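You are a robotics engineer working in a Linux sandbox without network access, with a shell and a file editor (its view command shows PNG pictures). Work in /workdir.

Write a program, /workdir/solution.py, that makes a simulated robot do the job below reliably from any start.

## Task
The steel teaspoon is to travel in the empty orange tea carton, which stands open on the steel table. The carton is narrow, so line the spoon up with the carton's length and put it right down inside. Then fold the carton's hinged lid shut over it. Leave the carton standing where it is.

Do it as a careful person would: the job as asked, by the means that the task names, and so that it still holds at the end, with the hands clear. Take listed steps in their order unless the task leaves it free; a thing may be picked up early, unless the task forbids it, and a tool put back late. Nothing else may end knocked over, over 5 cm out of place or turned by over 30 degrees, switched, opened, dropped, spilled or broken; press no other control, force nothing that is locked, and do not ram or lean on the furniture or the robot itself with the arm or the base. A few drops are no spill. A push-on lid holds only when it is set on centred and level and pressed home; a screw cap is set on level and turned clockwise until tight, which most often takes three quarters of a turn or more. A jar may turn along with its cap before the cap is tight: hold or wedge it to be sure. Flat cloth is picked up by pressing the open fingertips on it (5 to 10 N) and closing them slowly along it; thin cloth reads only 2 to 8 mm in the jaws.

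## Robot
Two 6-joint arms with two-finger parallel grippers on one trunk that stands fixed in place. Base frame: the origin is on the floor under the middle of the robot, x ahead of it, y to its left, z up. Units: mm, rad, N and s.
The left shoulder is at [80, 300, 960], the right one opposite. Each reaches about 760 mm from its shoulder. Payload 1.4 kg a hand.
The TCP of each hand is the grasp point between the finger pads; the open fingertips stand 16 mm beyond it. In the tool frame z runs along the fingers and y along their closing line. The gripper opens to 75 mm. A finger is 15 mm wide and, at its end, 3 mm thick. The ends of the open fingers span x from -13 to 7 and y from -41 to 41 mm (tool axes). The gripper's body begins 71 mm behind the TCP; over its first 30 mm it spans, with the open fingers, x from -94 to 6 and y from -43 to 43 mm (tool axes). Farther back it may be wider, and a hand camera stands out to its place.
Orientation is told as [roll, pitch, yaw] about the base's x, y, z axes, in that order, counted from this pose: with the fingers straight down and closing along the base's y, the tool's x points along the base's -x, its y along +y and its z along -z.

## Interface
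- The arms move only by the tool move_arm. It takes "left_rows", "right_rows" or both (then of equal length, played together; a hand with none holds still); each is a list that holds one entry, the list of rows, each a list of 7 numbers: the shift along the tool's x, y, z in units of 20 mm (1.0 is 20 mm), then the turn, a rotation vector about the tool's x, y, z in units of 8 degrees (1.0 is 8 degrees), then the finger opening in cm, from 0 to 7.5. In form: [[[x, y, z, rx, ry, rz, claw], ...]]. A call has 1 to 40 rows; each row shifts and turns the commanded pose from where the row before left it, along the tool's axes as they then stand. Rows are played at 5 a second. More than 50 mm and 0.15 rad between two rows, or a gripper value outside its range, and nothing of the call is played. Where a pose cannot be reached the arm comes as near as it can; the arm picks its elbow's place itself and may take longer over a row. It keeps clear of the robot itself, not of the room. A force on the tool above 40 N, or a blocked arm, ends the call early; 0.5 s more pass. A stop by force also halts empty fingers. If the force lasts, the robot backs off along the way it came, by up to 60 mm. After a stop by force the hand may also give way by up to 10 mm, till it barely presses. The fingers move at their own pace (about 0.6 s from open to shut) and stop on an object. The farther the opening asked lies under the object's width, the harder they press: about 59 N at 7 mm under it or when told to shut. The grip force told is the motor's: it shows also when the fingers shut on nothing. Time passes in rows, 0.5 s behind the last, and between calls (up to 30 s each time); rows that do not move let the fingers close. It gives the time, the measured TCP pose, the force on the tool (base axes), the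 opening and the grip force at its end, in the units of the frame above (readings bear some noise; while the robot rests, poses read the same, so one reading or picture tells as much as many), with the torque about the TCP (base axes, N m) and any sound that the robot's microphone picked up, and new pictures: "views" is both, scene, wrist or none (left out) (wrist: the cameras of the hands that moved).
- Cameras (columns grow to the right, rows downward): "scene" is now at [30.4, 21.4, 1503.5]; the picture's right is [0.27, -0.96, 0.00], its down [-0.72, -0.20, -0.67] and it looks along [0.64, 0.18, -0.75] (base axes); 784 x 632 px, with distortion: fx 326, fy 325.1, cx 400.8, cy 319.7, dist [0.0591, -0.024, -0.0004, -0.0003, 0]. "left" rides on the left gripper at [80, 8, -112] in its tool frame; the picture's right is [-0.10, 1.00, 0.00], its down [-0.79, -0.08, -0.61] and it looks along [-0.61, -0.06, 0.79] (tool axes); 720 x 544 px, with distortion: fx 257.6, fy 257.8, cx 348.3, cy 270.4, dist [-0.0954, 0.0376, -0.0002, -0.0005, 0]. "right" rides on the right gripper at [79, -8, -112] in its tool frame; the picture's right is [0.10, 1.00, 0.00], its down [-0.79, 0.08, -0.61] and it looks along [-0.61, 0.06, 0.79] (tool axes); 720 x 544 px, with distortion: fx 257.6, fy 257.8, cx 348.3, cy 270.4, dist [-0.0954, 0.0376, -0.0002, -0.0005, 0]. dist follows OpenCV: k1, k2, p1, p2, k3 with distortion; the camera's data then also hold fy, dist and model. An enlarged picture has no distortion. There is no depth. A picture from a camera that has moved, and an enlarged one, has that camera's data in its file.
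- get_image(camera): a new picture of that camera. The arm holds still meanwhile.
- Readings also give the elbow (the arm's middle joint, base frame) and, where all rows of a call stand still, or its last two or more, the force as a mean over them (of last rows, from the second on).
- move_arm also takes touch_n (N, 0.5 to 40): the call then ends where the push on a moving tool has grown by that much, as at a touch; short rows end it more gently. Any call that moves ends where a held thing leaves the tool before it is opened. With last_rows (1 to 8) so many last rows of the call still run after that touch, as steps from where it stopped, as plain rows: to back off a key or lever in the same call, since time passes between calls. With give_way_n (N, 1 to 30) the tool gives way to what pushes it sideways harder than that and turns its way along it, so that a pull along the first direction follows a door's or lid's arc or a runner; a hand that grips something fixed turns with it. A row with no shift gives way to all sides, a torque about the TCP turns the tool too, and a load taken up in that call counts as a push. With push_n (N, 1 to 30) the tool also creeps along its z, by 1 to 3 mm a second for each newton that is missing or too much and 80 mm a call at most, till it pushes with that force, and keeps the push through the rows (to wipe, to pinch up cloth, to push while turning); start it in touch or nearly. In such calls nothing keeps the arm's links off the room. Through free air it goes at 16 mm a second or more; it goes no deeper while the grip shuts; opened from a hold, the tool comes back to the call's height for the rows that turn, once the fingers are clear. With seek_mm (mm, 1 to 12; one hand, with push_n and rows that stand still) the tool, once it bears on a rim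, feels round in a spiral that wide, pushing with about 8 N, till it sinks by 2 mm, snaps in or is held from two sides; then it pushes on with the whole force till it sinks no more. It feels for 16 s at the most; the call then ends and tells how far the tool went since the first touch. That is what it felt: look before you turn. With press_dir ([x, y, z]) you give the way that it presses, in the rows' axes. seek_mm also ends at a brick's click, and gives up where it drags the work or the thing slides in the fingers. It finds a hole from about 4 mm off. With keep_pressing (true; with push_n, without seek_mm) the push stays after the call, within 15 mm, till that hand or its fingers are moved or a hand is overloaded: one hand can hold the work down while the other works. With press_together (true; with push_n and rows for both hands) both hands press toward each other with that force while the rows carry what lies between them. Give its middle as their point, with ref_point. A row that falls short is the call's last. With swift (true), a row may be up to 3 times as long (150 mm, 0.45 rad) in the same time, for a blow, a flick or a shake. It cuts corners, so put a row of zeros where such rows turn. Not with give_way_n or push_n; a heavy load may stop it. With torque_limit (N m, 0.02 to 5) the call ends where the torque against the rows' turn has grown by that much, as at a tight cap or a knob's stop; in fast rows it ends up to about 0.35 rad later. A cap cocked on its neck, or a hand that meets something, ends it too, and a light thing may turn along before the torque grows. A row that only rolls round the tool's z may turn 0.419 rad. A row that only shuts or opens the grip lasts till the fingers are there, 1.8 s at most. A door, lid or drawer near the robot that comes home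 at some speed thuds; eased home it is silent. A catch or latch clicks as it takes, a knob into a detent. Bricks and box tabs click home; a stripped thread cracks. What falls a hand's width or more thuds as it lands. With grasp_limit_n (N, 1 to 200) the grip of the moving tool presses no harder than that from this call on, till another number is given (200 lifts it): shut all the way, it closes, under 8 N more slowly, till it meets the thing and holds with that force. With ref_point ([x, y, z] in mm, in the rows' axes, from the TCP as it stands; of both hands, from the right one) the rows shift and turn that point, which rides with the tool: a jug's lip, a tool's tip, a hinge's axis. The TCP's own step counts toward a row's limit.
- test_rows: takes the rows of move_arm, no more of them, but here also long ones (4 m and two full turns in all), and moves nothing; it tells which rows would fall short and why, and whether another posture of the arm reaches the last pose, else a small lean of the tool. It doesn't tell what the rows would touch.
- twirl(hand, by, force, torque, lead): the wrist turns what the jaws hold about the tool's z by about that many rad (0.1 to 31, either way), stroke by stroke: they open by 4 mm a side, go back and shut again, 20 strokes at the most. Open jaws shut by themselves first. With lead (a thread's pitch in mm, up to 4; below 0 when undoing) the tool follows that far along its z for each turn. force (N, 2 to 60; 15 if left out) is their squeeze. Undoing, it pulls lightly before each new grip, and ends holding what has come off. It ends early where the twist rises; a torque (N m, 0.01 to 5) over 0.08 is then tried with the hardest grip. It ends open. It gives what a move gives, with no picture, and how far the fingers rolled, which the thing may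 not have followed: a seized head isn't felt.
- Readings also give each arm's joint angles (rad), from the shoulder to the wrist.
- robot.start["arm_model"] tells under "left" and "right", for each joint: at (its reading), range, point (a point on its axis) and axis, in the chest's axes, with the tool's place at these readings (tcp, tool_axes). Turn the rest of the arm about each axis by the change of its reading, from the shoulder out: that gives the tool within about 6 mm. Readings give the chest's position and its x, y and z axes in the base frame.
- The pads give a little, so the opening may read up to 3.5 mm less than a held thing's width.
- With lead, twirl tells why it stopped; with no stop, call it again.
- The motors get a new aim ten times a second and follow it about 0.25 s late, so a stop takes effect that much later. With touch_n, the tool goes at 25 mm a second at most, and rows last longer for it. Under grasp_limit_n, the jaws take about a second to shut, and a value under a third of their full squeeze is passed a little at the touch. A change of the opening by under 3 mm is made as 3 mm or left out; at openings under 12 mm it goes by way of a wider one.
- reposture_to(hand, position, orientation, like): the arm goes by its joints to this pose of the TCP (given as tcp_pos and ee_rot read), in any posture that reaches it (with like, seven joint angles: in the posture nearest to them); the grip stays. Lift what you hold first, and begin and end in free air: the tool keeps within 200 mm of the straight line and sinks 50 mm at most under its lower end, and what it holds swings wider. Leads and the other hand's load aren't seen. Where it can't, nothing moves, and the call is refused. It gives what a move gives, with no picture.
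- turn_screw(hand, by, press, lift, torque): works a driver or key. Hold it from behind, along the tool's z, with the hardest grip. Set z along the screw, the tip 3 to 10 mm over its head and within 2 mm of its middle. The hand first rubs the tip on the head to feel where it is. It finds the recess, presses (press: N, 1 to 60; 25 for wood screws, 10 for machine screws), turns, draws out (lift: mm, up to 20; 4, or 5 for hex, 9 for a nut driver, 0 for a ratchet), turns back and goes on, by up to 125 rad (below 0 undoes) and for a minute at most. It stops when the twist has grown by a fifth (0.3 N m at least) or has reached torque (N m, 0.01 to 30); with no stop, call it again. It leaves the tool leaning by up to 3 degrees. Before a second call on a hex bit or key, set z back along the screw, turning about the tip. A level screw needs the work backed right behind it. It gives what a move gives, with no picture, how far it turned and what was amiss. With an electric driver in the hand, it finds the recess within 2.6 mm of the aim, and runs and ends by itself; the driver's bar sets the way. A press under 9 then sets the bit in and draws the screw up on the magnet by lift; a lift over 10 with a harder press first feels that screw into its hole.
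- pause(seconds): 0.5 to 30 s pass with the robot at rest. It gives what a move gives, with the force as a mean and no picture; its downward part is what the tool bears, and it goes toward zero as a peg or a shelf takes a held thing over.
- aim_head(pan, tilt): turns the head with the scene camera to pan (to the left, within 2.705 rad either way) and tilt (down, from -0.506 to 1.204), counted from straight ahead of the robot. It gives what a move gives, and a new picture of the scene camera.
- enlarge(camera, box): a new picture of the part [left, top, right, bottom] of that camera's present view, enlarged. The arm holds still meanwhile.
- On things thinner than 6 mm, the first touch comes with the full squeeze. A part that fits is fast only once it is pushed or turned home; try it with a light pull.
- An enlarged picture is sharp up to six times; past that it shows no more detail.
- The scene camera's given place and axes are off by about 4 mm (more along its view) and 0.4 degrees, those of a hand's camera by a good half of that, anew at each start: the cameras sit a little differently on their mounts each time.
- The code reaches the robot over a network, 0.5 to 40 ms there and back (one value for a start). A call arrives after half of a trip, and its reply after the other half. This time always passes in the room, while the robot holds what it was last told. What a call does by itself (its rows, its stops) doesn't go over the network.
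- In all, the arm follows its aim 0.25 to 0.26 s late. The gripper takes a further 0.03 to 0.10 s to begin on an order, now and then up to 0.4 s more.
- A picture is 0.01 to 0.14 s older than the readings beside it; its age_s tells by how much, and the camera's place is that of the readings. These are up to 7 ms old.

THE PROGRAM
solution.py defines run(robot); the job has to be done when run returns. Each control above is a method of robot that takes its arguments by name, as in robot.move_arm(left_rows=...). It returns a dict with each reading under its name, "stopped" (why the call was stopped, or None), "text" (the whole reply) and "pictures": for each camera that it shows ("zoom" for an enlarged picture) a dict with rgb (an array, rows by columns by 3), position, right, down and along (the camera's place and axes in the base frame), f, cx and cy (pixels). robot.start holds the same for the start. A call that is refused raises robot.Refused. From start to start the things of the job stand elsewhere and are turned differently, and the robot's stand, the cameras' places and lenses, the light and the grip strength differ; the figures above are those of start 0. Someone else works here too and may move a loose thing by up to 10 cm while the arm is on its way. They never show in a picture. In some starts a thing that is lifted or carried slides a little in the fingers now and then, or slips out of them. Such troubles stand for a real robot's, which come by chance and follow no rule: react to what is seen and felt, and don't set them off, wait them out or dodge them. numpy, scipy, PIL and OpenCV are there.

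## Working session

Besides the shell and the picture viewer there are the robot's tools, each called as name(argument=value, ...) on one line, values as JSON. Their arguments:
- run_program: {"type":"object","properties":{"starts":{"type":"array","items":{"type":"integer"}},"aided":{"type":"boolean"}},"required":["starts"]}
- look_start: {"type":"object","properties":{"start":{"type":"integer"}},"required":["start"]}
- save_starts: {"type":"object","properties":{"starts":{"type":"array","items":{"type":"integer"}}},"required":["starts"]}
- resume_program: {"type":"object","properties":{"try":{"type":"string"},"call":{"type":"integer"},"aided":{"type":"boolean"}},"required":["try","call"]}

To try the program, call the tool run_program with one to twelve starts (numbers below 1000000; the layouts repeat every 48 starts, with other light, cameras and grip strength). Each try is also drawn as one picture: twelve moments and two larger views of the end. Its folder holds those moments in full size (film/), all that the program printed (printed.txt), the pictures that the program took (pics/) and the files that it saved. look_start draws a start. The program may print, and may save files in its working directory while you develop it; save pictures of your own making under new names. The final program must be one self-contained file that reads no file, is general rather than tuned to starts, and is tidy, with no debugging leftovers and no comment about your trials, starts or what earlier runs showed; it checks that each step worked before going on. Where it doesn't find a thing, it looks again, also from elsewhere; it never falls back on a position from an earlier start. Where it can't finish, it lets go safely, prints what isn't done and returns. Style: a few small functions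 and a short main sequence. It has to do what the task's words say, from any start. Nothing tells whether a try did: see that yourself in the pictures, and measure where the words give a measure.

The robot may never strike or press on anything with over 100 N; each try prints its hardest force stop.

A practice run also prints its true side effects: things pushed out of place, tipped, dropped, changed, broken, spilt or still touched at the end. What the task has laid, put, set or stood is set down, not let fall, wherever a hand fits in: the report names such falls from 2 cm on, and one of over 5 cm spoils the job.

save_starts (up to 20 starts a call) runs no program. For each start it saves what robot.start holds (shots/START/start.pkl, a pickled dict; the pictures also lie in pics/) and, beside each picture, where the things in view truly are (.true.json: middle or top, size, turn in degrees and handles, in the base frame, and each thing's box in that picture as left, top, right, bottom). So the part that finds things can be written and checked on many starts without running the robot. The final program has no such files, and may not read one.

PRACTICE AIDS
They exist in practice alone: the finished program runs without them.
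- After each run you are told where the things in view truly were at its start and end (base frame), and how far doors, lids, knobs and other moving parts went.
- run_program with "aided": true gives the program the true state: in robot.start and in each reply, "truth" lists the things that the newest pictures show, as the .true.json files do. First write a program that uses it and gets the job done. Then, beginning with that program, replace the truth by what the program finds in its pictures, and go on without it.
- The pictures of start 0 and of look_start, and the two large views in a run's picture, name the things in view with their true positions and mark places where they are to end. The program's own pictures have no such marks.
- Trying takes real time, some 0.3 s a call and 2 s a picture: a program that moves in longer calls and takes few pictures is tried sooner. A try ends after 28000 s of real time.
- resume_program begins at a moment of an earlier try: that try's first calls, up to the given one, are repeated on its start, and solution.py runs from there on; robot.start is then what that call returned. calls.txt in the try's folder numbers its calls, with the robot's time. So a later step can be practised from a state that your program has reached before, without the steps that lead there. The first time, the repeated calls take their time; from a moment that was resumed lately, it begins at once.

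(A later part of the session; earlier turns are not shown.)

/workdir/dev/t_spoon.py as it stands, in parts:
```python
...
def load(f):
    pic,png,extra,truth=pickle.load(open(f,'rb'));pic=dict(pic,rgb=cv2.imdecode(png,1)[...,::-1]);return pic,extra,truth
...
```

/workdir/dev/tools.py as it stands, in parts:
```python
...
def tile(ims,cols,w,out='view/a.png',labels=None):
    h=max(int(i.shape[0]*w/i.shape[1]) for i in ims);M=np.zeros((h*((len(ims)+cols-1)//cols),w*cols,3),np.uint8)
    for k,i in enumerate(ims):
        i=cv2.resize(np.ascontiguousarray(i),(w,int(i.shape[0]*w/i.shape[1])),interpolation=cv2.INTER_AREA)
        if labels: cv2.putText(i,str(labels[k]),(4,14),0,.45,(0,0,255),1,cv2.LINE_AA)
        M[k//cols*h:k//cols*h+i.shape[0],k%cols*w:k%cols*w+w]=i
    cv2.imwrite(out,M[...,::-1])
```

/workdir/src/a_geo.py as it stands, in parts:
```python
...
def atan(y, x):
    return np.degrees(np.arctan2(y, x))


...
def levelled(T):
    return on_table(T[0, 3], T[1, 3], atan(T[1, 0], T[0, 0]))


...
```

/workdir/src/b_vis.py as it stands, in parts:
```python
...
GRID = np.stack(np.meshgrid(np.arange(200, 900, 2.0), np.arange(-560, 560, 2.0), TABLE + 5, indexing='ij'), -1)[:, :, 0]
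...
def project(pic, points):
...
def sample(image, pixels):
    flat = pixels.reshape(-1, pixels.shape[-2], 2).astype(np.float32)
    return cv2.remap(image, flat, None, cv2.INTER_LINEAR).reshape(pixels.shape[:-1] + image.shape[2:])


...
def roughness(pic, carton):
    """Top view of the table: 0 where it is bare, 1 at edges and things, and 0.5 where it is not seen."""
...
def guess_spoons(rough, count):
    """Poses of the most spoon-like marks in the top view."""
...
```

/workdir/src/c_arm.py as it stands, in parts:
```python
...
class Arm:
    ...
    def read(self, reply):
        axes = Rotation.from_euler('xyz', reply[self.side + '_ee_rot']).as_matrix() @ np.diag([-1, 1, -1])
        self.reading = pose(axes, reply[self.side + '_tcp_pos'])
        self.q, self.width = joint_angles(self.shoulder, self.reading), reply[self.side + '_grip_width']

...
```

```bash
cd /workdir && grep -v ' mv ' runs/031_start56/log.txt | grep -v 'carton o\|sight ' | cut -c1-200 | sed -n '61,140p'; ls runs/031_start56 | head -80; cat dev/tools.py | head -40
```

```text
[241] spoon head o38 q0.33 [0.33, 0.28, 0.26, 0.3] [314.2, 50.9] err [-290.3, 240.8, -0.0] yaw -161.9 tilt est 11 true 0
[242] spoon head o39 q0.31 [0.3, 0.26, 0.31, 0.25] [309.9, -40.4] err [-289.9, 149.9, -1.9] yaw 22.3 tilt est 150 true 0
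[243] spoon head o40 q0.30 [0.29, 0.24, 0.3, 0.24] [651.0, -460.4] err [44.7, -271.4, -1.7] yaw -152.6 tilt est 157 true 0
[244] spoon head o41 q0.40 [0.35, 0.38, 0.4, 0.25] [562.2, 157.0] err [-43.8, 346.0, -2.0] yaw -153.2 tilt est 154 true 0
[244] search view 110 0 right 5
[248] spoon wrist o42 q0.32 [0.0, 0.32, 0.0, 0.0] [665.1, 110.9] err [61.9, 300.9, -3.2] yaw 157.0 tilt est 176 true 0
[249] spoon wrist o43 q0.00 [0.0, 0.0, 0.0, 0.0] [633.0, 489.5] err [28.6, 678.7, -1.0] yaw -145.0 tilt est 14 true 0
[250] spoon wrist o44 q0.46 [0.46, 0.34, 0.44, 0.25] [575.0, 44.4] err [-30.9, 234.6, 1.6] yaw 8.6 tilt est 23 true 0
[251] spoon wrist o45 q0.49 [0.39, 0.33, 0.44, 0.49] [558.6, -11.8] err [-41.2, 177.2, -8.4] yaw -166.8 tilt est 150 true 0
[252] search view 110 0 left 6
[256] spoon wrist o46 q0.43 [0.43, 0.36, 0.29, 0.36] [264.8, 8.9] err [-338.9, 198.7, -3.9] yaw -145.7 tilt est 4 true 0
[257] spoon wrist o47 q0.53 [0.53, 0.42, 0.3, 0.41] [342.0, 13.8] err [-261.6, 203.6, 1.3] yaw -146.0 tilt est 3 true 0
[258] spoon wrist o48 q0.29 [0.29, 0.18, 0.27, 0.25] [658.7, -569.9] err [52.4, -380.6, 1.2] yaw -153.1 tilt est 21 true 0
[259] spoon wrist o49 q0.28 [0.27, 0.28, 0.21, 0.2] [668.4, -409.2] err [64.0, -219.9, 6.7] yaw 19.1 tilt est 173 true 0
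[260] search view 0 -190 right 0
[264] spoon wrist o50 q0.41 [0.37, 0.37, 0.41, 0.3] [414.5, 47.9] err [-188.1, 234.9, 1.7] yaw -63.8 tilt est 156 true 0
[265] spoon wrist o51 q0.45 [0.36, 0.34, 0.45, 0.32] [484.1, 42.6] err [-118.6, 229.4, 4.5] yaw -66.3 tilt est 154 true 0
[266] spoon wrist o52 q0.64 [0.64, 0.63, 0.59, 0.58] [600.9, -190.9] err [-2.4, -1.3, -2.5] yaw 0.1 tilt est 1 true 0
[267] (dir 304 best 61 n1501) [598.0, -184.0]
[267] STAGE 106 r f0 s-10 p-32 l0 k0
[272] spoon wrist o54 q0.63 [0.63] [596.6, -194.3] err [-6.0, -4.9, 1.1] yaw 1.0 tilt est 7 true 0
[272] ease 20 lean 0
[281] touch [0.2, -0.6, -3.0, -3.2, -3.4] tool axes [-2.1, -0.0, 2.7, 0.6, -0.2, 0.2]
[283] width 6.6
[292] touch [0.3, 0.3, -1.9, -3.3, -3.7] tool axes [-0.4, 0.3, 4.1, 0.4, 0.3, 0.2]
[300] spoon head o56 q0.71 [0.71, 0.47, 0.49, 0.36] [608.8, -182.7] err [0.1, -3.0, 0.0] yaw -0.0 tilt est 3 true 0
[300] (dir 74 best 61 n1501) 
[300] PICK 74 r f0 s-32 p0 l-7 k0
[305] spoon wrist o58 q0.73 [0.73] [603.4, -180.4] err [-5.0, -0.8, -1.8] yaw 0.4 tilt est 1 true 0
[305] ease 27 lean -7
[314] touch [1.0, -2.6, -4.4, -4.7, -5.0] tool axes [-1.2, 0.1, 5.0, 0.5, -0.3, 0.1]
[316] STOP stopped in row 7 (right hand): the held thing left the tool; the commanded pose is now the measured one
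[316] ! the spoon slipped
[321] spoon head o60 q0.73 [0.73, 0.39, 0.38, 0.38] [611.2, -187.5] err [0.3, -2.9, 0.0] yaw 0.0 tilt est 4 true 5
[321] (dir 97 best 61 n1501) 
[321] PICK 97 r f0 s-32 p-8 l-7 k0
[326] spoon wrist o62 q0.71 [0.71] [605.5, -185.8] err [-5.1, -1.3, -1.8] yaw 1.6 tilt est 6 true 5
[326] ease 45 lean -7
[335] touch [1.3, -2.7, -4.5, -4.6] tool axes [-1.0, -0.7, 4.4, 0.5, -0.1, 0.0]
[337] STOP stopped in row 9 (right hand): the held thing left the tool; the commanded pose is now the measured one
[337] ! the spoon slipped
[342] spoon head o64 q0.71 [0.71, 0.49, 0.45, 0.33] [610.7, -198.8] err [-0.1, -3.1, 0.0] yaw -0.5 tilt est 3 true 0
[342] (dir 117 best 61 n1501) [605.0, -224.0]
[342] STAGE 114 r f180 s-10 p-48 l0 k0
[347] spoon wrist o66 q0.68 [0.68] [608.4, -197.2] err [-2.3, -1.5, -1.2] yaw 0.2 tilt est 2 true 0
[347] ease 25 lean -7
[357] touch [0.1, -1.3, -4.5, -4.5, -4.9] tool axes [3.4, 0.7, 3.5, -0.4, -0.0, 0.6]
[359] width 5.3
[367] touch [3.0, -1.0, -2.7, -2.8] tool axes [1.9, -1.6, 2.1, 0.1, -0.1, -0.1]
[375] spoon head o68 q0.69 [0.69, 0.36, 0.4, 0.35] [608.7, -224.9] err [-0.3, -3.4, 0.0] yaw -0.9 tilt est 3 true 5
[375] (dir 73 best 61 n1501) 
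[375] PICK 73 r f0 s-32 p0 l-7 k0
[380] spoon wrist o70 q0.81 [0.81] [604.0, -222.9] err [-5.1, -1.3, -4.0] yaw -0.1 tilt est 3 true 5
[380] ease 27 lean -7
[389] touch [0.2, -2.8, -4.8, -5.2, -5.2] tool axes [-0.9, -0.5, 5.2, 0.6, -0.2, -0.0]
[391] width 7.4
[394] hold o71 q0.67 w 7.4 [-0.6, -0.8, -0.4, -1.1, 0.0, 0.9] nominal err [-5.0, -1.6, -2.6] yaw -0.1 tilt est 2 true 1 | fit err [-4.9, -2.2, -3.0] yaw 0.7 tilt est 3 true 1
[394] DIP 60/3
[394] 180 [66.0, -9.0, -0.0, 67.0, -4.0, 0.0] clear [6.0, 10.0, 12.0, 12.0, 13.0, 19.0, 24.0]
[398] hold o72 q0.77 w 6.8 [-1.9, 0.3, -1.5, 1.6, 2.7, 0.2] nominal err [-1.4, -2.5, -1.4] yaw -5.1 tilt est 79 true 81 | fit err [1.3, -0.6, -0.3] yaw 0.4 tilt est 82 true 81
[402] new orange 0
[406] new orange 0
[410] new orange 0
[414] new orange 0
[417] in o73 err [0.9, -1.5, -1.7] yaw -1.2 tilt est 68 true 67
[417] in [-31.0, 1.0, 68.0] 67
[421] in [3.0, -8.0, 11.0] 0
[433] inside view 8
[438] spoon wrist o75 q0.86 [0.45, 0.48, 0.86, 0.83] [653.0, 127.3] err [-2.7, -3.2, 5.0] yaw -0.1 tilt est 2 true 0
[438] fold l 0 [-0.0, 43.0, 123.0, 8.0, -37.0, 0.0, -0.0, -0.0]
[438] fold r 5 [-50.0, 43.0, 112.0, 2.0, -41.0, -0.0, -0.0, -0.0]
[438] FOLD l 0
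[446] new orange 0
[462] touch [3.7, 1.0, -0.2, -0.4, -0.6, -1.2, -1.2] tool axes [-1.8, -1.5, 5.9, 0.7, -0.9, -0.0]
[466] DONE lid 0.0
[466] cpu 136 calls 466
calls.txt
d01_carton.pkl
d02_sight.pkl
d03_sight.pkl
d04_sight.pkl
d05_sight.pkl
d06_sight.pkl
d07_sight.pkl
d08_carton.pkl
d09_spoon.pkl
d11_spoon.pkl
d12_carton.pkl
d13_spoon.pkl
d15_spoon.pkl
d16_hold.pkl
d17_carton.pkl
d18_spoon.pkl
d20_spoon.pkl
d21_carton.pkl
d22_spoon.pkl
d24_spoon.pkl
d25_carton.pkl
d26_spoon.pkl
d28_spoon.pkl
d29_carton.pkl
d30_spoon.pkl
d32_spoon.pkl
d33_carton.pkl
d34_spoon.pkl
d36_spoon.pkl
d37_carton.pkl
d38_spoon.pkl
d39_spoon.pkl
d40_spoon.pkl
d41_spoon.pkl
d42_spoon.pkl
d43_spoon.pkl
d44_spoon.pkl
d45_spoon.pkl
d46_spoon.pkl
d47_spoon.pkl
d48_spoon.pkl
d49_spoon.pkl
d50_spoon.pkl
d51_spoon.pkl
d52_spoon.pkl
d54_spoon.pkl
d55_carton.pkl
d56_spoon.pkl
d58_spoon.pkl
d59_carton.pkl
d60_spoon.pkl
d62_spoon.pkl
d63_carton.pkl
d64_spoon.pkl
d66_spoon.pkl
d67_carton.pkl
d68_spoon.pkl
d70_spoon.pkl
d71_hold.pkl
d72_hold.pkl
d73_in.pkl
d74_carton.pkl
d75_spoon.pkl
d76_sight.pkl
d77_carton.pkl
film
film.png
log.txt
o01_carton.jpg
o02_sight.jpg
o03_sight.jpg
o04_sight.jpg
o05_sight.jpg
o06_sight.jpg
o07_sight.jpg
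o08_carton.jpg
o09_spoon.jpg
o10_bare.jpg
o11_spoon.jpg
import json,glob,pickle,numpy as np,cv2
def load(f):
    f=f.replace('.png','')
    d=json.load(open(f+'.json'));d={k:(np.array(v) if isinstance(v,list) else v) for k,v in d.items()};d['rgb']=cv2.imread(f+'.png')[...,::-1].copy();return d
def layout(s):
    th={}
    for t in json.load(open(f'shots/{s%48}/pics/000_scene.true.json'))['things']: th[t['name']]=t
    return th['teaspoon'],th['tea box']
def dots(im,uv,col=(0,255,0),r=1):
    for u,v in np.reshape(uv,(-1,2)):
        if abs(u)<5000 and abs(v)<5000: cv2.circle(im,(int(round(u*8)),int(round(v*8))),int(r*8),col,-1,cv2.LINE_AA,3)
def tile(ims,cols,w,out='view/a.png',labels=None):
    h=max(int(i.shape[0]*w/i.shape[1]) for i in ims);M=np.zeros((h*((len(ims)+cols-1)//cols),w*cols,3),np.uint8)
    for k,i in enumerate(ims):
        i=cv2.resize(np.ascontiguousarray(i),(w,int(i.shape[0]*w/i.shape[1])),interpolation=cv2.INTER_AREA)
        if labels: cv2.putText(i,str(labels[k]),(4,14),0,.45,(0,0,255),1,cv2.LINE_AA)
        M[k//cols*h:k//cols*h+i.shape[0],k%cols*w:k%cols*w+w]=i
    cv2.imwrite(out,M[...,::-1])
```

```bash
cd /workdir && ls runs/031_start56/pics | wc -l; grep -n '' runs/031_start56/calls.txt | sed -n '234,243p' | cut -c1-160; grep -n '\[23[4-9]\]\|\[24[01]\]' runs/031_start56/log.txt | cut -c1-200; ls runs/031_start56/pics | grep scene | tail -40 | tr '\n' ' '
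```

```text
260
234:234 388.2 s move_arm
235:235 392.1 s move_arm
236:236 393.9 s move_arm
237:237 397.6 s move_arm
238:238 397.6 s get_image
239:239 397.7 s enlarge
240:240 398.3 s get_image
241:241 398.9 s enlarge
242:242 399.9 s enlarge
243:243 401.0 s enlarge
233:[234]    mv r 2 [602.0, -192.0, 919.0] miss [0.9, -0.7, 5.2] 0.7 F [11.0, -1.0, 5.0] w 39.5  
234:[234] touch [-1.1, -3.1, -3.9, -3.3] tool axes [2.8, -1.0, 1.7, -0.6, -0.3, 0.7]
235:[235]    mv r 7 [603.0, -192.0, 916.0] miss [1.2, -0.2, 2.5] 1.0 F [-2.0, 0.0, 1.0] w 5.2  
236:[236]    mv r 8 [604.0, -192.0, 969.0] miss [0.8, -0.9, -13.6] 1.6 F [0.0, 1.0, -1.0] w 0.0 stopped in row 8 (right hand): the held thing left the tool; the commanded pose is now the measured one 
237:[236] STOP stopped in row 8 (right hand): the held thing left the tool; the commanded pose is now the measured one
238:[236] ! the spoon slipped
239:[237]    mv r 16 [331.0, -300.0, 1172.0] miss [2.5, 1.7, 1.4] 0.7 F [2.0, 1.0, 4.0] w 0.0  
240:[239] carton o37 q0.90 lid 105.0 [638.9, 130.7, 912.4] [0.1, -5.1, 8.4, 0.0, 0.0, 0.1]
241:[241] spoon head o38 q0.33 [0.33, 0.28, 0.26, 0.3] [314.2, 50.9] err [-290.3, 240.8, -0.0] yaw -161.9 tilt est 11 true 0
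253_scene.json 253_scene.png 273_scene.json 273_scene.png 275_scene.json 275_scene.png 335_scene.json 335_scene.png 337_scene.json 337_scene.png 357_scene.json 357_scene.png 359_scene.json 359_scene.png 379_scene.json 379_scene.png 381_scene.json 381_scene.png 413_scene.json 413_scene.png 415_scene.json 415_scene.png 444_scene.json 444_scene.png 448_scene.json 448_scene.png 452_scene.json 452_scene.png 456_scene.json 456_scene.png 459_scene.json 459_scene.png 463_scene.json 463_scene.png 474_scene.json 474_scene.png 488_scene.json 488_scene.png 507_scene.json 507_scene.png 
```

```bash
cd /workdir && cat > dev/t_g56.py <<'E'
exec(open('dev/off.py').read())
pic=load('runs/031_start56/pics/275_scene')
meta,_,extra,truth=pickle.load(open('runs/031_start56/d37_carton.pkl','rb'))
carton=levelled(extra['T'])
r=roughness(pic,carton)
im=sample(pic['rgb'],project(pic,GRID))
for g in guess_spoons(r,8): print(g[:2,3],atan(g[1,0],g[0,0]))
tile([im[::-1,::-1],np.dstack([r*255]*3).astype(np.uint8)[::-1,::-1],pic['rgb']],3,560)
E
python dev/t_g56.py
```

```text
[310.  76.] -90.00000000000001
[560. 146.] -90.00000000000001
[310. -16.] 90.0
[ 648. -446.] -90.00000000000001
[310. 156.] -90.00000000000001
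[560.  52.] 90.0
[ 726. -348.] -167.99999999999997
[560. 216.] -90.00000000000001
```

View /workdir/view/a.png

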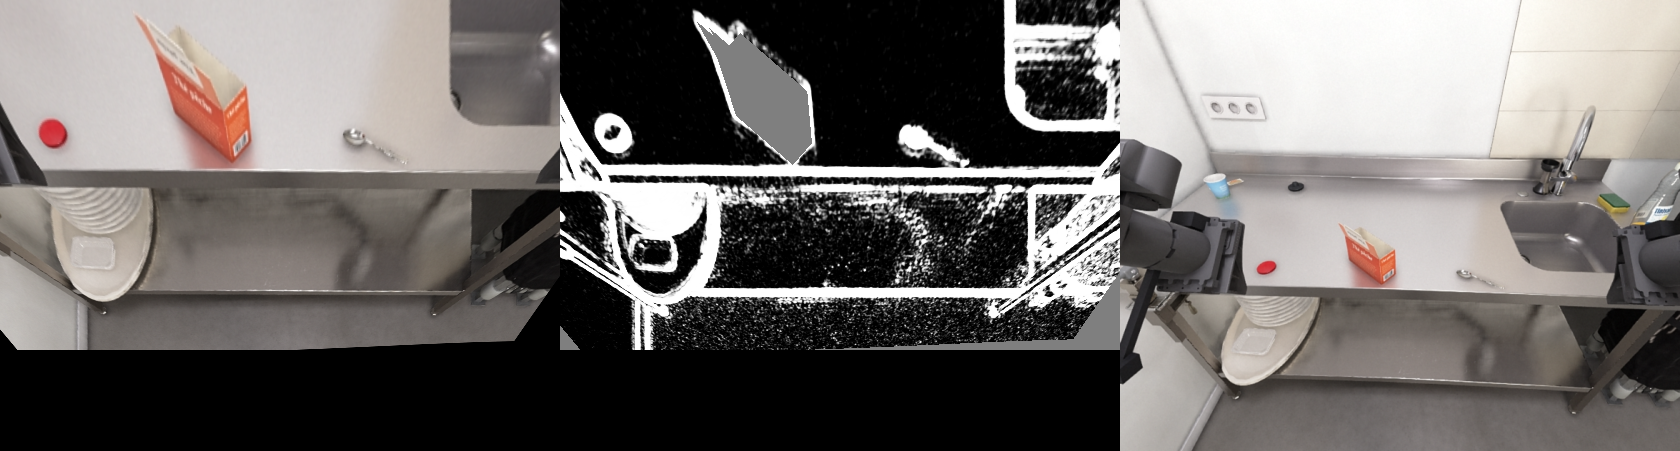

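```bash
cd /workdir && for d in runs/*_start13 runs/*_start22 runs/*_start24 runs/*_start39; do echo == $d; grep -h 'STAGE\|PICK\|width\|ease\|! \|DONE' $d/log.txt | cut -d']' -f2- | tr '\n' '|' | cut -c1-520; echo; done; grep -h 'carton o' runs/031_start61/log.txt | head -4; ls dev/*.py
```

```text
== runs/018_start13
 PICK inf l f0 s-55 p-32 l-0| ! the spoon is out of reach| PICK inf l f0 s-55 p-32 l-0| ! the spoon is out of reach| PICK inf l f0 s-55 p-32 l-0| ! the spoon is out of reach| PICK inf l f0 s-55 p-32 l-0| ! the spoon is out of reach| PICK inf l f0 s-55 p-32 l-0| ! the spoon is out of reach| PICK inf l f0 s-55 p-32 l-0| ! the spoon is out of reach| PICK inf l f0 s-55 p-32 l-0| ! the spoon is out of reach| PICK inf l f0 s-55 p-32 l-0| ! the spoon is out of reach|

== runs/022_start13
 ! the carton has been moved| STAGE 187 r f180 s1 p-40 l-49 k-15| ease 23 lean -49| width 1.8| STAGE 68 r f180 s1 p-48 l0 k0| ease 20 lean -14| width 4.8| PICK 42 l f0 s-57 p-32 l0 k0| ease 20 lean 0| width 8.1| DONE lid 1.5|

== runs/022_start22
 STAGE 114 r f0 s1 p48 l28 k-15| ease 28 lean 28| width 5.1| PICK 41 l f180 s-51 p-40 l0 k0| ease 20 lean 0| ! the spoon slipped| PICK 42 l f0 s-57 p-32 l0 k0| ease 22 lean 0| ! the spoon slipped| PICK 39 l f0 s-58 p-16 l0 k0| ease 20 lean 0| ! the spoon slipped| PICK 39 l f0 s-57 p-32 l0 k0| ease 20 lean 0| width 8.2| DONE lid 1.5|

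== runs/018_start24
 STAGE 175 r f0 s1 p32 l-43| ! the right arm was stopped (stopped in row 3 (| ! the right arm was stopped (stopped in row 3 (| STAGE 184 r f0 s0 p32 l-48| ! the right arm was stopped (short of its aim)| ! the right arm was stopped (short of its aim)| ! the right arm was stopped (short of its aim)| STAGE 187 r f0 s-7 p32 l-50| ! the spoon is not held by its edges| STAGE 169 r f0 s1 p32 l-40| ! the spoon is not held by its edges| STAGE 164 r f0 s1 p32 l-38| ! the spoon is not held by its edges| STAGE 135 r f0 s-3 p48

== runs/019_start24

== runs/020_start24

== runs/021_start24
 ! the spoon is not where it was| ! the spoon is not where it was| ! the spoon is not where it was| ease 25 lean 14| width 2.1| ease 20 lean -56| width 0.0| ! the spoon was not caught| ease 20 lean 0| width 0.0| ! the spoon was not caught| ease 20 lean -28| width 2.1| ! the spoon is not where it was| ease 20 lean 0| width 5.4| ease 20 lean 21| width 0.0| ! the spoon was not caught|

== runs/022_start24
 STAGE 127 r f0 s12 p48 l-14 k15| ease 32 lean -14| width 4.5| PICK 39 l f0 s-58 p8 l0 k0| ease 20 lean 0| width 8.4| DONE lid 0.0|

== runs/022_start39
 STAGE 99 r f180 s-56 p-48 l-14 k0| ease 23 lean -14| width 0.0| ! the spoon was not caught| STAGE 119 r f180 s-56 p-48 l-14 k0| ease 44 lean -14| width 0.0| ! the spoon was not caught| STAGE 139 r f180 s-56 p-48 l-14 k0| ease 65 lean -21| width 0.0| ! the spoon was not caught| STAGE 160 r f180 s-56 p-48 l-14 k0| ease 84 lean -14| width 0.0| ! the spoon was not caught| STAGE 186 r f180 s-56 p-48 l-14 k0| ease 65 lean -21| width 0.0| ! the spoon was not caught| STAGE 184 r f180 s-56 p-48 l-14 k0| ease 65 lean -21| w

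== runs/023_start39
 STAGE 211 r f180 s-10 p-40 l-42 k45| ease 25 lean -49| width 0.0| ! the spoon was not caught| STAGE 205 r f180 s-56 p-48 l-14 k0| ease 33 lean -8| width 0.0| ! the spoon was not caught| STAGE 210 r f180 s-10 p-48 l-42 k15| ease 71 lean -42| width 0.0| ! the spoon was not caught| STAGE 210 r f180 s-56 p-48 l14 k-30| ease 25 lean 13| width 0.0| ! the spoon was not caught| STAGE 149 r f180 s-56 p-48 l14 k-15| ease 50 lean 19| width 0.0| ! the spoon was not caught| STAGE 221 r f180 s-10 p-48 l42 k-30| ease 71 lean 42|

[4] carton o01 q0.88 lid 105.0 [580.4, 113.6, 911.0] [4.5, -6.5, 7.0, 0.0, 0.0, 0.0]
[29] carton o07 q0.22 lid 105.0 [581.6, 131.4, 904.7] [7.8, 40.3, 0.7, 0.0, 0.0, -1.2]
[30] carton o08 q0.81 lid 105.0 [536.0, 137.5, 910.7] [4.9, -5.6, 6.7, 0.0, 0.0, -0.9]
[58] carton o15 q0.79 lid 105.0 [536.0, 137.6, 910.7] [4.8, -5.6, 6.7, 0.0, 0.0, -0.9]
dev/base.py
dev/e1.py
dev/e2.py
dev/e3.py
dev/e4.py
dev/e5.py
dev/e6.py
dev/geo0.py
dev/kin.py
dev/kin0.py
dev/lib0.py
dev/off.py
dev/recs.py
dev/stat2.py
dev/stat5.py
dev/stat_dip.py
dev/stat_pick.py
dev/stat_pinch.py
dev/stat_slip.py
dev/stat_stage.py
dev/sub.py
dev/t_dip.py
dev/t_dip2.py
dev/t_dip3.py
dev/t_dip4.py
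dev/t_fold.py
dev/t_g56.py
dev/t_guess.py
dev/t_hold.py
dev/t_hold2.py
dev/t_lid.py
dev/t_plan.py
dev/t_post.py
dev/t_spec.py
dev/t_spec2.py
dev/t_spoon.py
dev/t_top.py
dev/tools.py
dev/v1.py
dev/v2.py
dev/v3.py
dev/vis0.py
dev/x1.py
dev/x2.py
dev/x3.py
dev/x4.py
dev/x5.pygrep: runs/019_start24/log.txt: No such file or directory
grep: runs/020_start24/log.txt: No such file or directory
```

```bash
cd /workdir && cat dev/stat_stage.py; python dev/stat_stage.py 'runs/0[23][0-9]_*/log.txt' | tail -130 | cut -c1-110
```

```text
import glob,re,sys
for f in sorted(glob.glob(sys.argv[1])):
    L=open(f).read().split('\n')
    for i,l in enumerate(L):
        if re.search(r'\] STAGE',l):
            seg=[]
            for m in L[i+1:]:
                if re.search(r'\] (PICK|STAGE)',m): break
                seg.append(m)
            t='\n'.join(seg);w=re.search(r'spoon wrist.*err \[(.*?)\] yaw (\S+) tilt est (\d+) true (\d+)',t)
            if not w or 'touch' not in t or 'STOP' in t: continue
            h=re.search(r'spoon head.*tilt est (\d+) true (\d+)',t);ln=re.search(r'lean (\S+)',t)
            wd=re.search(r'width (\S+)',t)
            if h and wd: print('tilt',w[4],f[5:-8],' '.join(l.split()[3:7]),'ln',ln and ln[1],'w',wd[1],'->',h[2],'est',h[1])
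tilt 0 022_start13 r f180 s1 p-40 ln -49 w 1.8 -> 18 est 16
tilt 18 022_start13 r f180 s1 p-48 ln -14 w 4.8 -> 5 est 2
tilt 0 022_start17 r f180 s1 p-32 ln 0 w 0.0 -> 18 est 17
tilt 18 022_start17 r f180 s1 p-24 ln 0 w 4.6 -> 18 est 16
tilt 0 022_start22 r f0 s1 p48 ln 28 w 5.1 -> 13 est 15
tilt 0 022_start24 r f0 s12 p48 ln -14 w 4.5 -> 0 est 5
tilt 0 022_start39 r f180 s-56 p-48 ln -14 w 0.0 -> 0 est 2
tilt 0 022_start39 r f180 s-56 p-48 ln -14 w 0.0 -> 13 est 11
tilt 13 022_start39 r f180 s-56 p-48 ln -21 w 0.0 -> 0 est 0
tilt 0 022_start39 r f180 s-56 p-48 ln -14 w 0.0 -> 0 est 0
tilt 0 022_start39 r f180 s-56 p-48 ln -21 w 0.0 -> 0 est 0
tilt 0 022_start39 r f180 s-56 p-48 ln -21 w 0.4 -> 0 est 0
tilt 0 022_start39 r f180 s-10 p-40 ln -49 w 0.0 -> 18 est 17
tilt 18 022_start39 r f180 s-10 p-48 ln -42 w 1.5 -> 13 est 14
tilt 5 022_start39 r f180 s1 p-24 ln 0 w 4.6 -> 13 est 12
tilt 0 022_start8 r f180 s-26 p-48 ln 7 w 5.9 -> 0 est 3
tilt 13 022_start8 r f180 s1 p-48 ln -14 w 4.9 -> 5 est 3
tilt 0 023_start11 r f180 s-56 p-48 ln -2 w 8.0 -> 5 est 4
tilt 5 023_start11 l f180 s1 p-48 ln -7 w 4.5 -> 0 est 3
tilt 0 023_start17 r f180 s1 p-32 ln 0 w 4.6 -> 5 est 3
tilt 0 023_start33 r f180 s1 p16 ln -21 w 5.4 -> 5 est 3
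tilt 18 023_start33 r f180 s1 p-48 ln 14 w 1.9 -> 13 est 174
tilt 0 023_start39 r f180 s-10 p-40 ln -49 w 0.0 -> 0 est 3
tilt 0 023_start39 r f180 s-56 p-48 ln -8 w 0.0 -> 0 est 3
tilt 0 023_start39 r f180 s-10 p-48 ln -42 w 0.0 -> 18 est 17
tilt 18 023_start39 r f180 s-56 p-48 ln 13 w 0.0 -> 18 est 16
tilt 18 023_start39 r f180 s-56 p-48 ln 19 w 0.0 -> 5 est 4
tilt 5 023_start39 r f180 s-10 p-48 ln 42 w 2.2 -> 0 est 4
tilt 13 023_start39 r f0 s1 p-8 ln 7 w 5.1 -> 13 est 10
tilt 0 023_start39 r f180 s1 p-24 ln 0 w 5.1 -> 5 est 1
tilt 13 023_start41 r f180 s1 p-48 ln 14 w 4.8 -> 18 est 13
tilt 0 023_start47 r f180 s12 p24 ln 28 w 1.9 -> 13 est 14
tilt 0 024_start25 r f180 s1 p-24 ln 0 w 4.9 -> 5 est 5
tilt 0 024_start4 l f180 s1 p-16 ln 0 w 4.9 -> 13 est 15
tilt 5 024_start42 l f180 s1 p-40 ln 0 w 5.0 -> 5 est 5
tilt 0 024_start42 r f180 s1 p-24 ln 0 w 4.8 -> 13 est 15
tilt 0 026_start10 r f180 s1 p-40 ln 0 w 0.7 -> 0 est 1
tilt 0 026_start10 r f180 s1 p-24 ln 0 w 4.5 -> 5 est 3
tilt 0 026_start5 r f0 s1 p48 ln 0 w 5.5 -> 0 est 4
tilt 176 026_start5 r f0 s1 p40 ln 0 w 5.5 -> 176 est 176
tilt 176 026_start5 r f0 s1 p16 ln 0 w 5.5 -> 176 est 176
tilt 5 026_start5 l f180 s-10 p-32 ln 0 w 5.5 -> 18 est 4
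tilt 0 026_start7 r f180 s1 p0 ln 0 w 5.0 -> 0 est 2
tilt 0 027_start12 r f180 s1 p-48 ln 0 w 4.8 -> 5 est 3
tilt 0 027_start15 r f0 s1 p48 ln 14 w 5.3 -> 18 est 15
tilt 0 027_start18 l f180 s1 p-24 ln 0 w 4.6 -> 0 est 1
tilt 0 027_start23 r f180 s1 p-24 ln 0 w 4.8 -> 0 est 1
tilt 0 027_start5 r f0 s1 p48 ln 0 w 5.5 -> 5 est 1
tilt 13 028_start28 r f180 s-10 p-24 ln 0 w 5.6 -> 0 est 0
tilt 18 028_start29 r f180 s1 p-40 ln 0 w 4.8 -> 5 est 1
tilt 0 028_start32 r f0 s1 p32 ln 0 w 5.5 -> 0 est 3
tilt 1 029_start35 r f180 s1 p0 ln 0 w 5.0 -> 0 est 1
tilt 0 029_start37 r f180 s1 p-48 ln 0 w 4.8 -> 18 est 16
tilt 0 029_start40 r f180 s1 p-24 ln 0 w 0.0 -> 13 est 14
tilt 0 029_start44 r f0 s1 p48 ln 14 w 5.4 -> 18 est 14
tilt 0 031_start56 r f180 s-26 p-48 ln 7 w 6.2 -> 3 est 1
tilt 18 031_start56 r f180 s-10 p-48 ln -2 w 2.5 -> 18 est 15
tilt 18 031_start56 r f180 s1 p-48 ln 8 w 2.1 -> 18 est 15
tilt 18 031_start56 r f180 s1 p-48 ln 8 w 2.1 -> 18 est 15
tilt 18 031_start56 r f0 s1 p-32 ln 1 w 5.7 -> 18 est 15
tilt 0 031_start56 r f0 s-10 p-32 ln 0 w 6.6 -> 0 est 3
tilt 0 031_start56 r f180 s-10 p-48 ln -7 w 5.3 -> 5 est 3
tilt 0 031_start72 r f0 s12 p48 ln -14 w 5.2 -> 18 est 14
tilt 0 031_start87 r f180 s-56 p-48 ln -7 w 2.0 -> 18 est 16
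tilt 18 031_start87 l f0 s1 p-16 ln 8 w 2.5 -> 18 est 16
tilt 18 031_start87 l f0 s1 p-24 ln 8 w 5.6 -> 18 est 16
tilt 18 031_start87 l f0 s1 p-8 ln 8 w 2.5 -> 18 est 14
```

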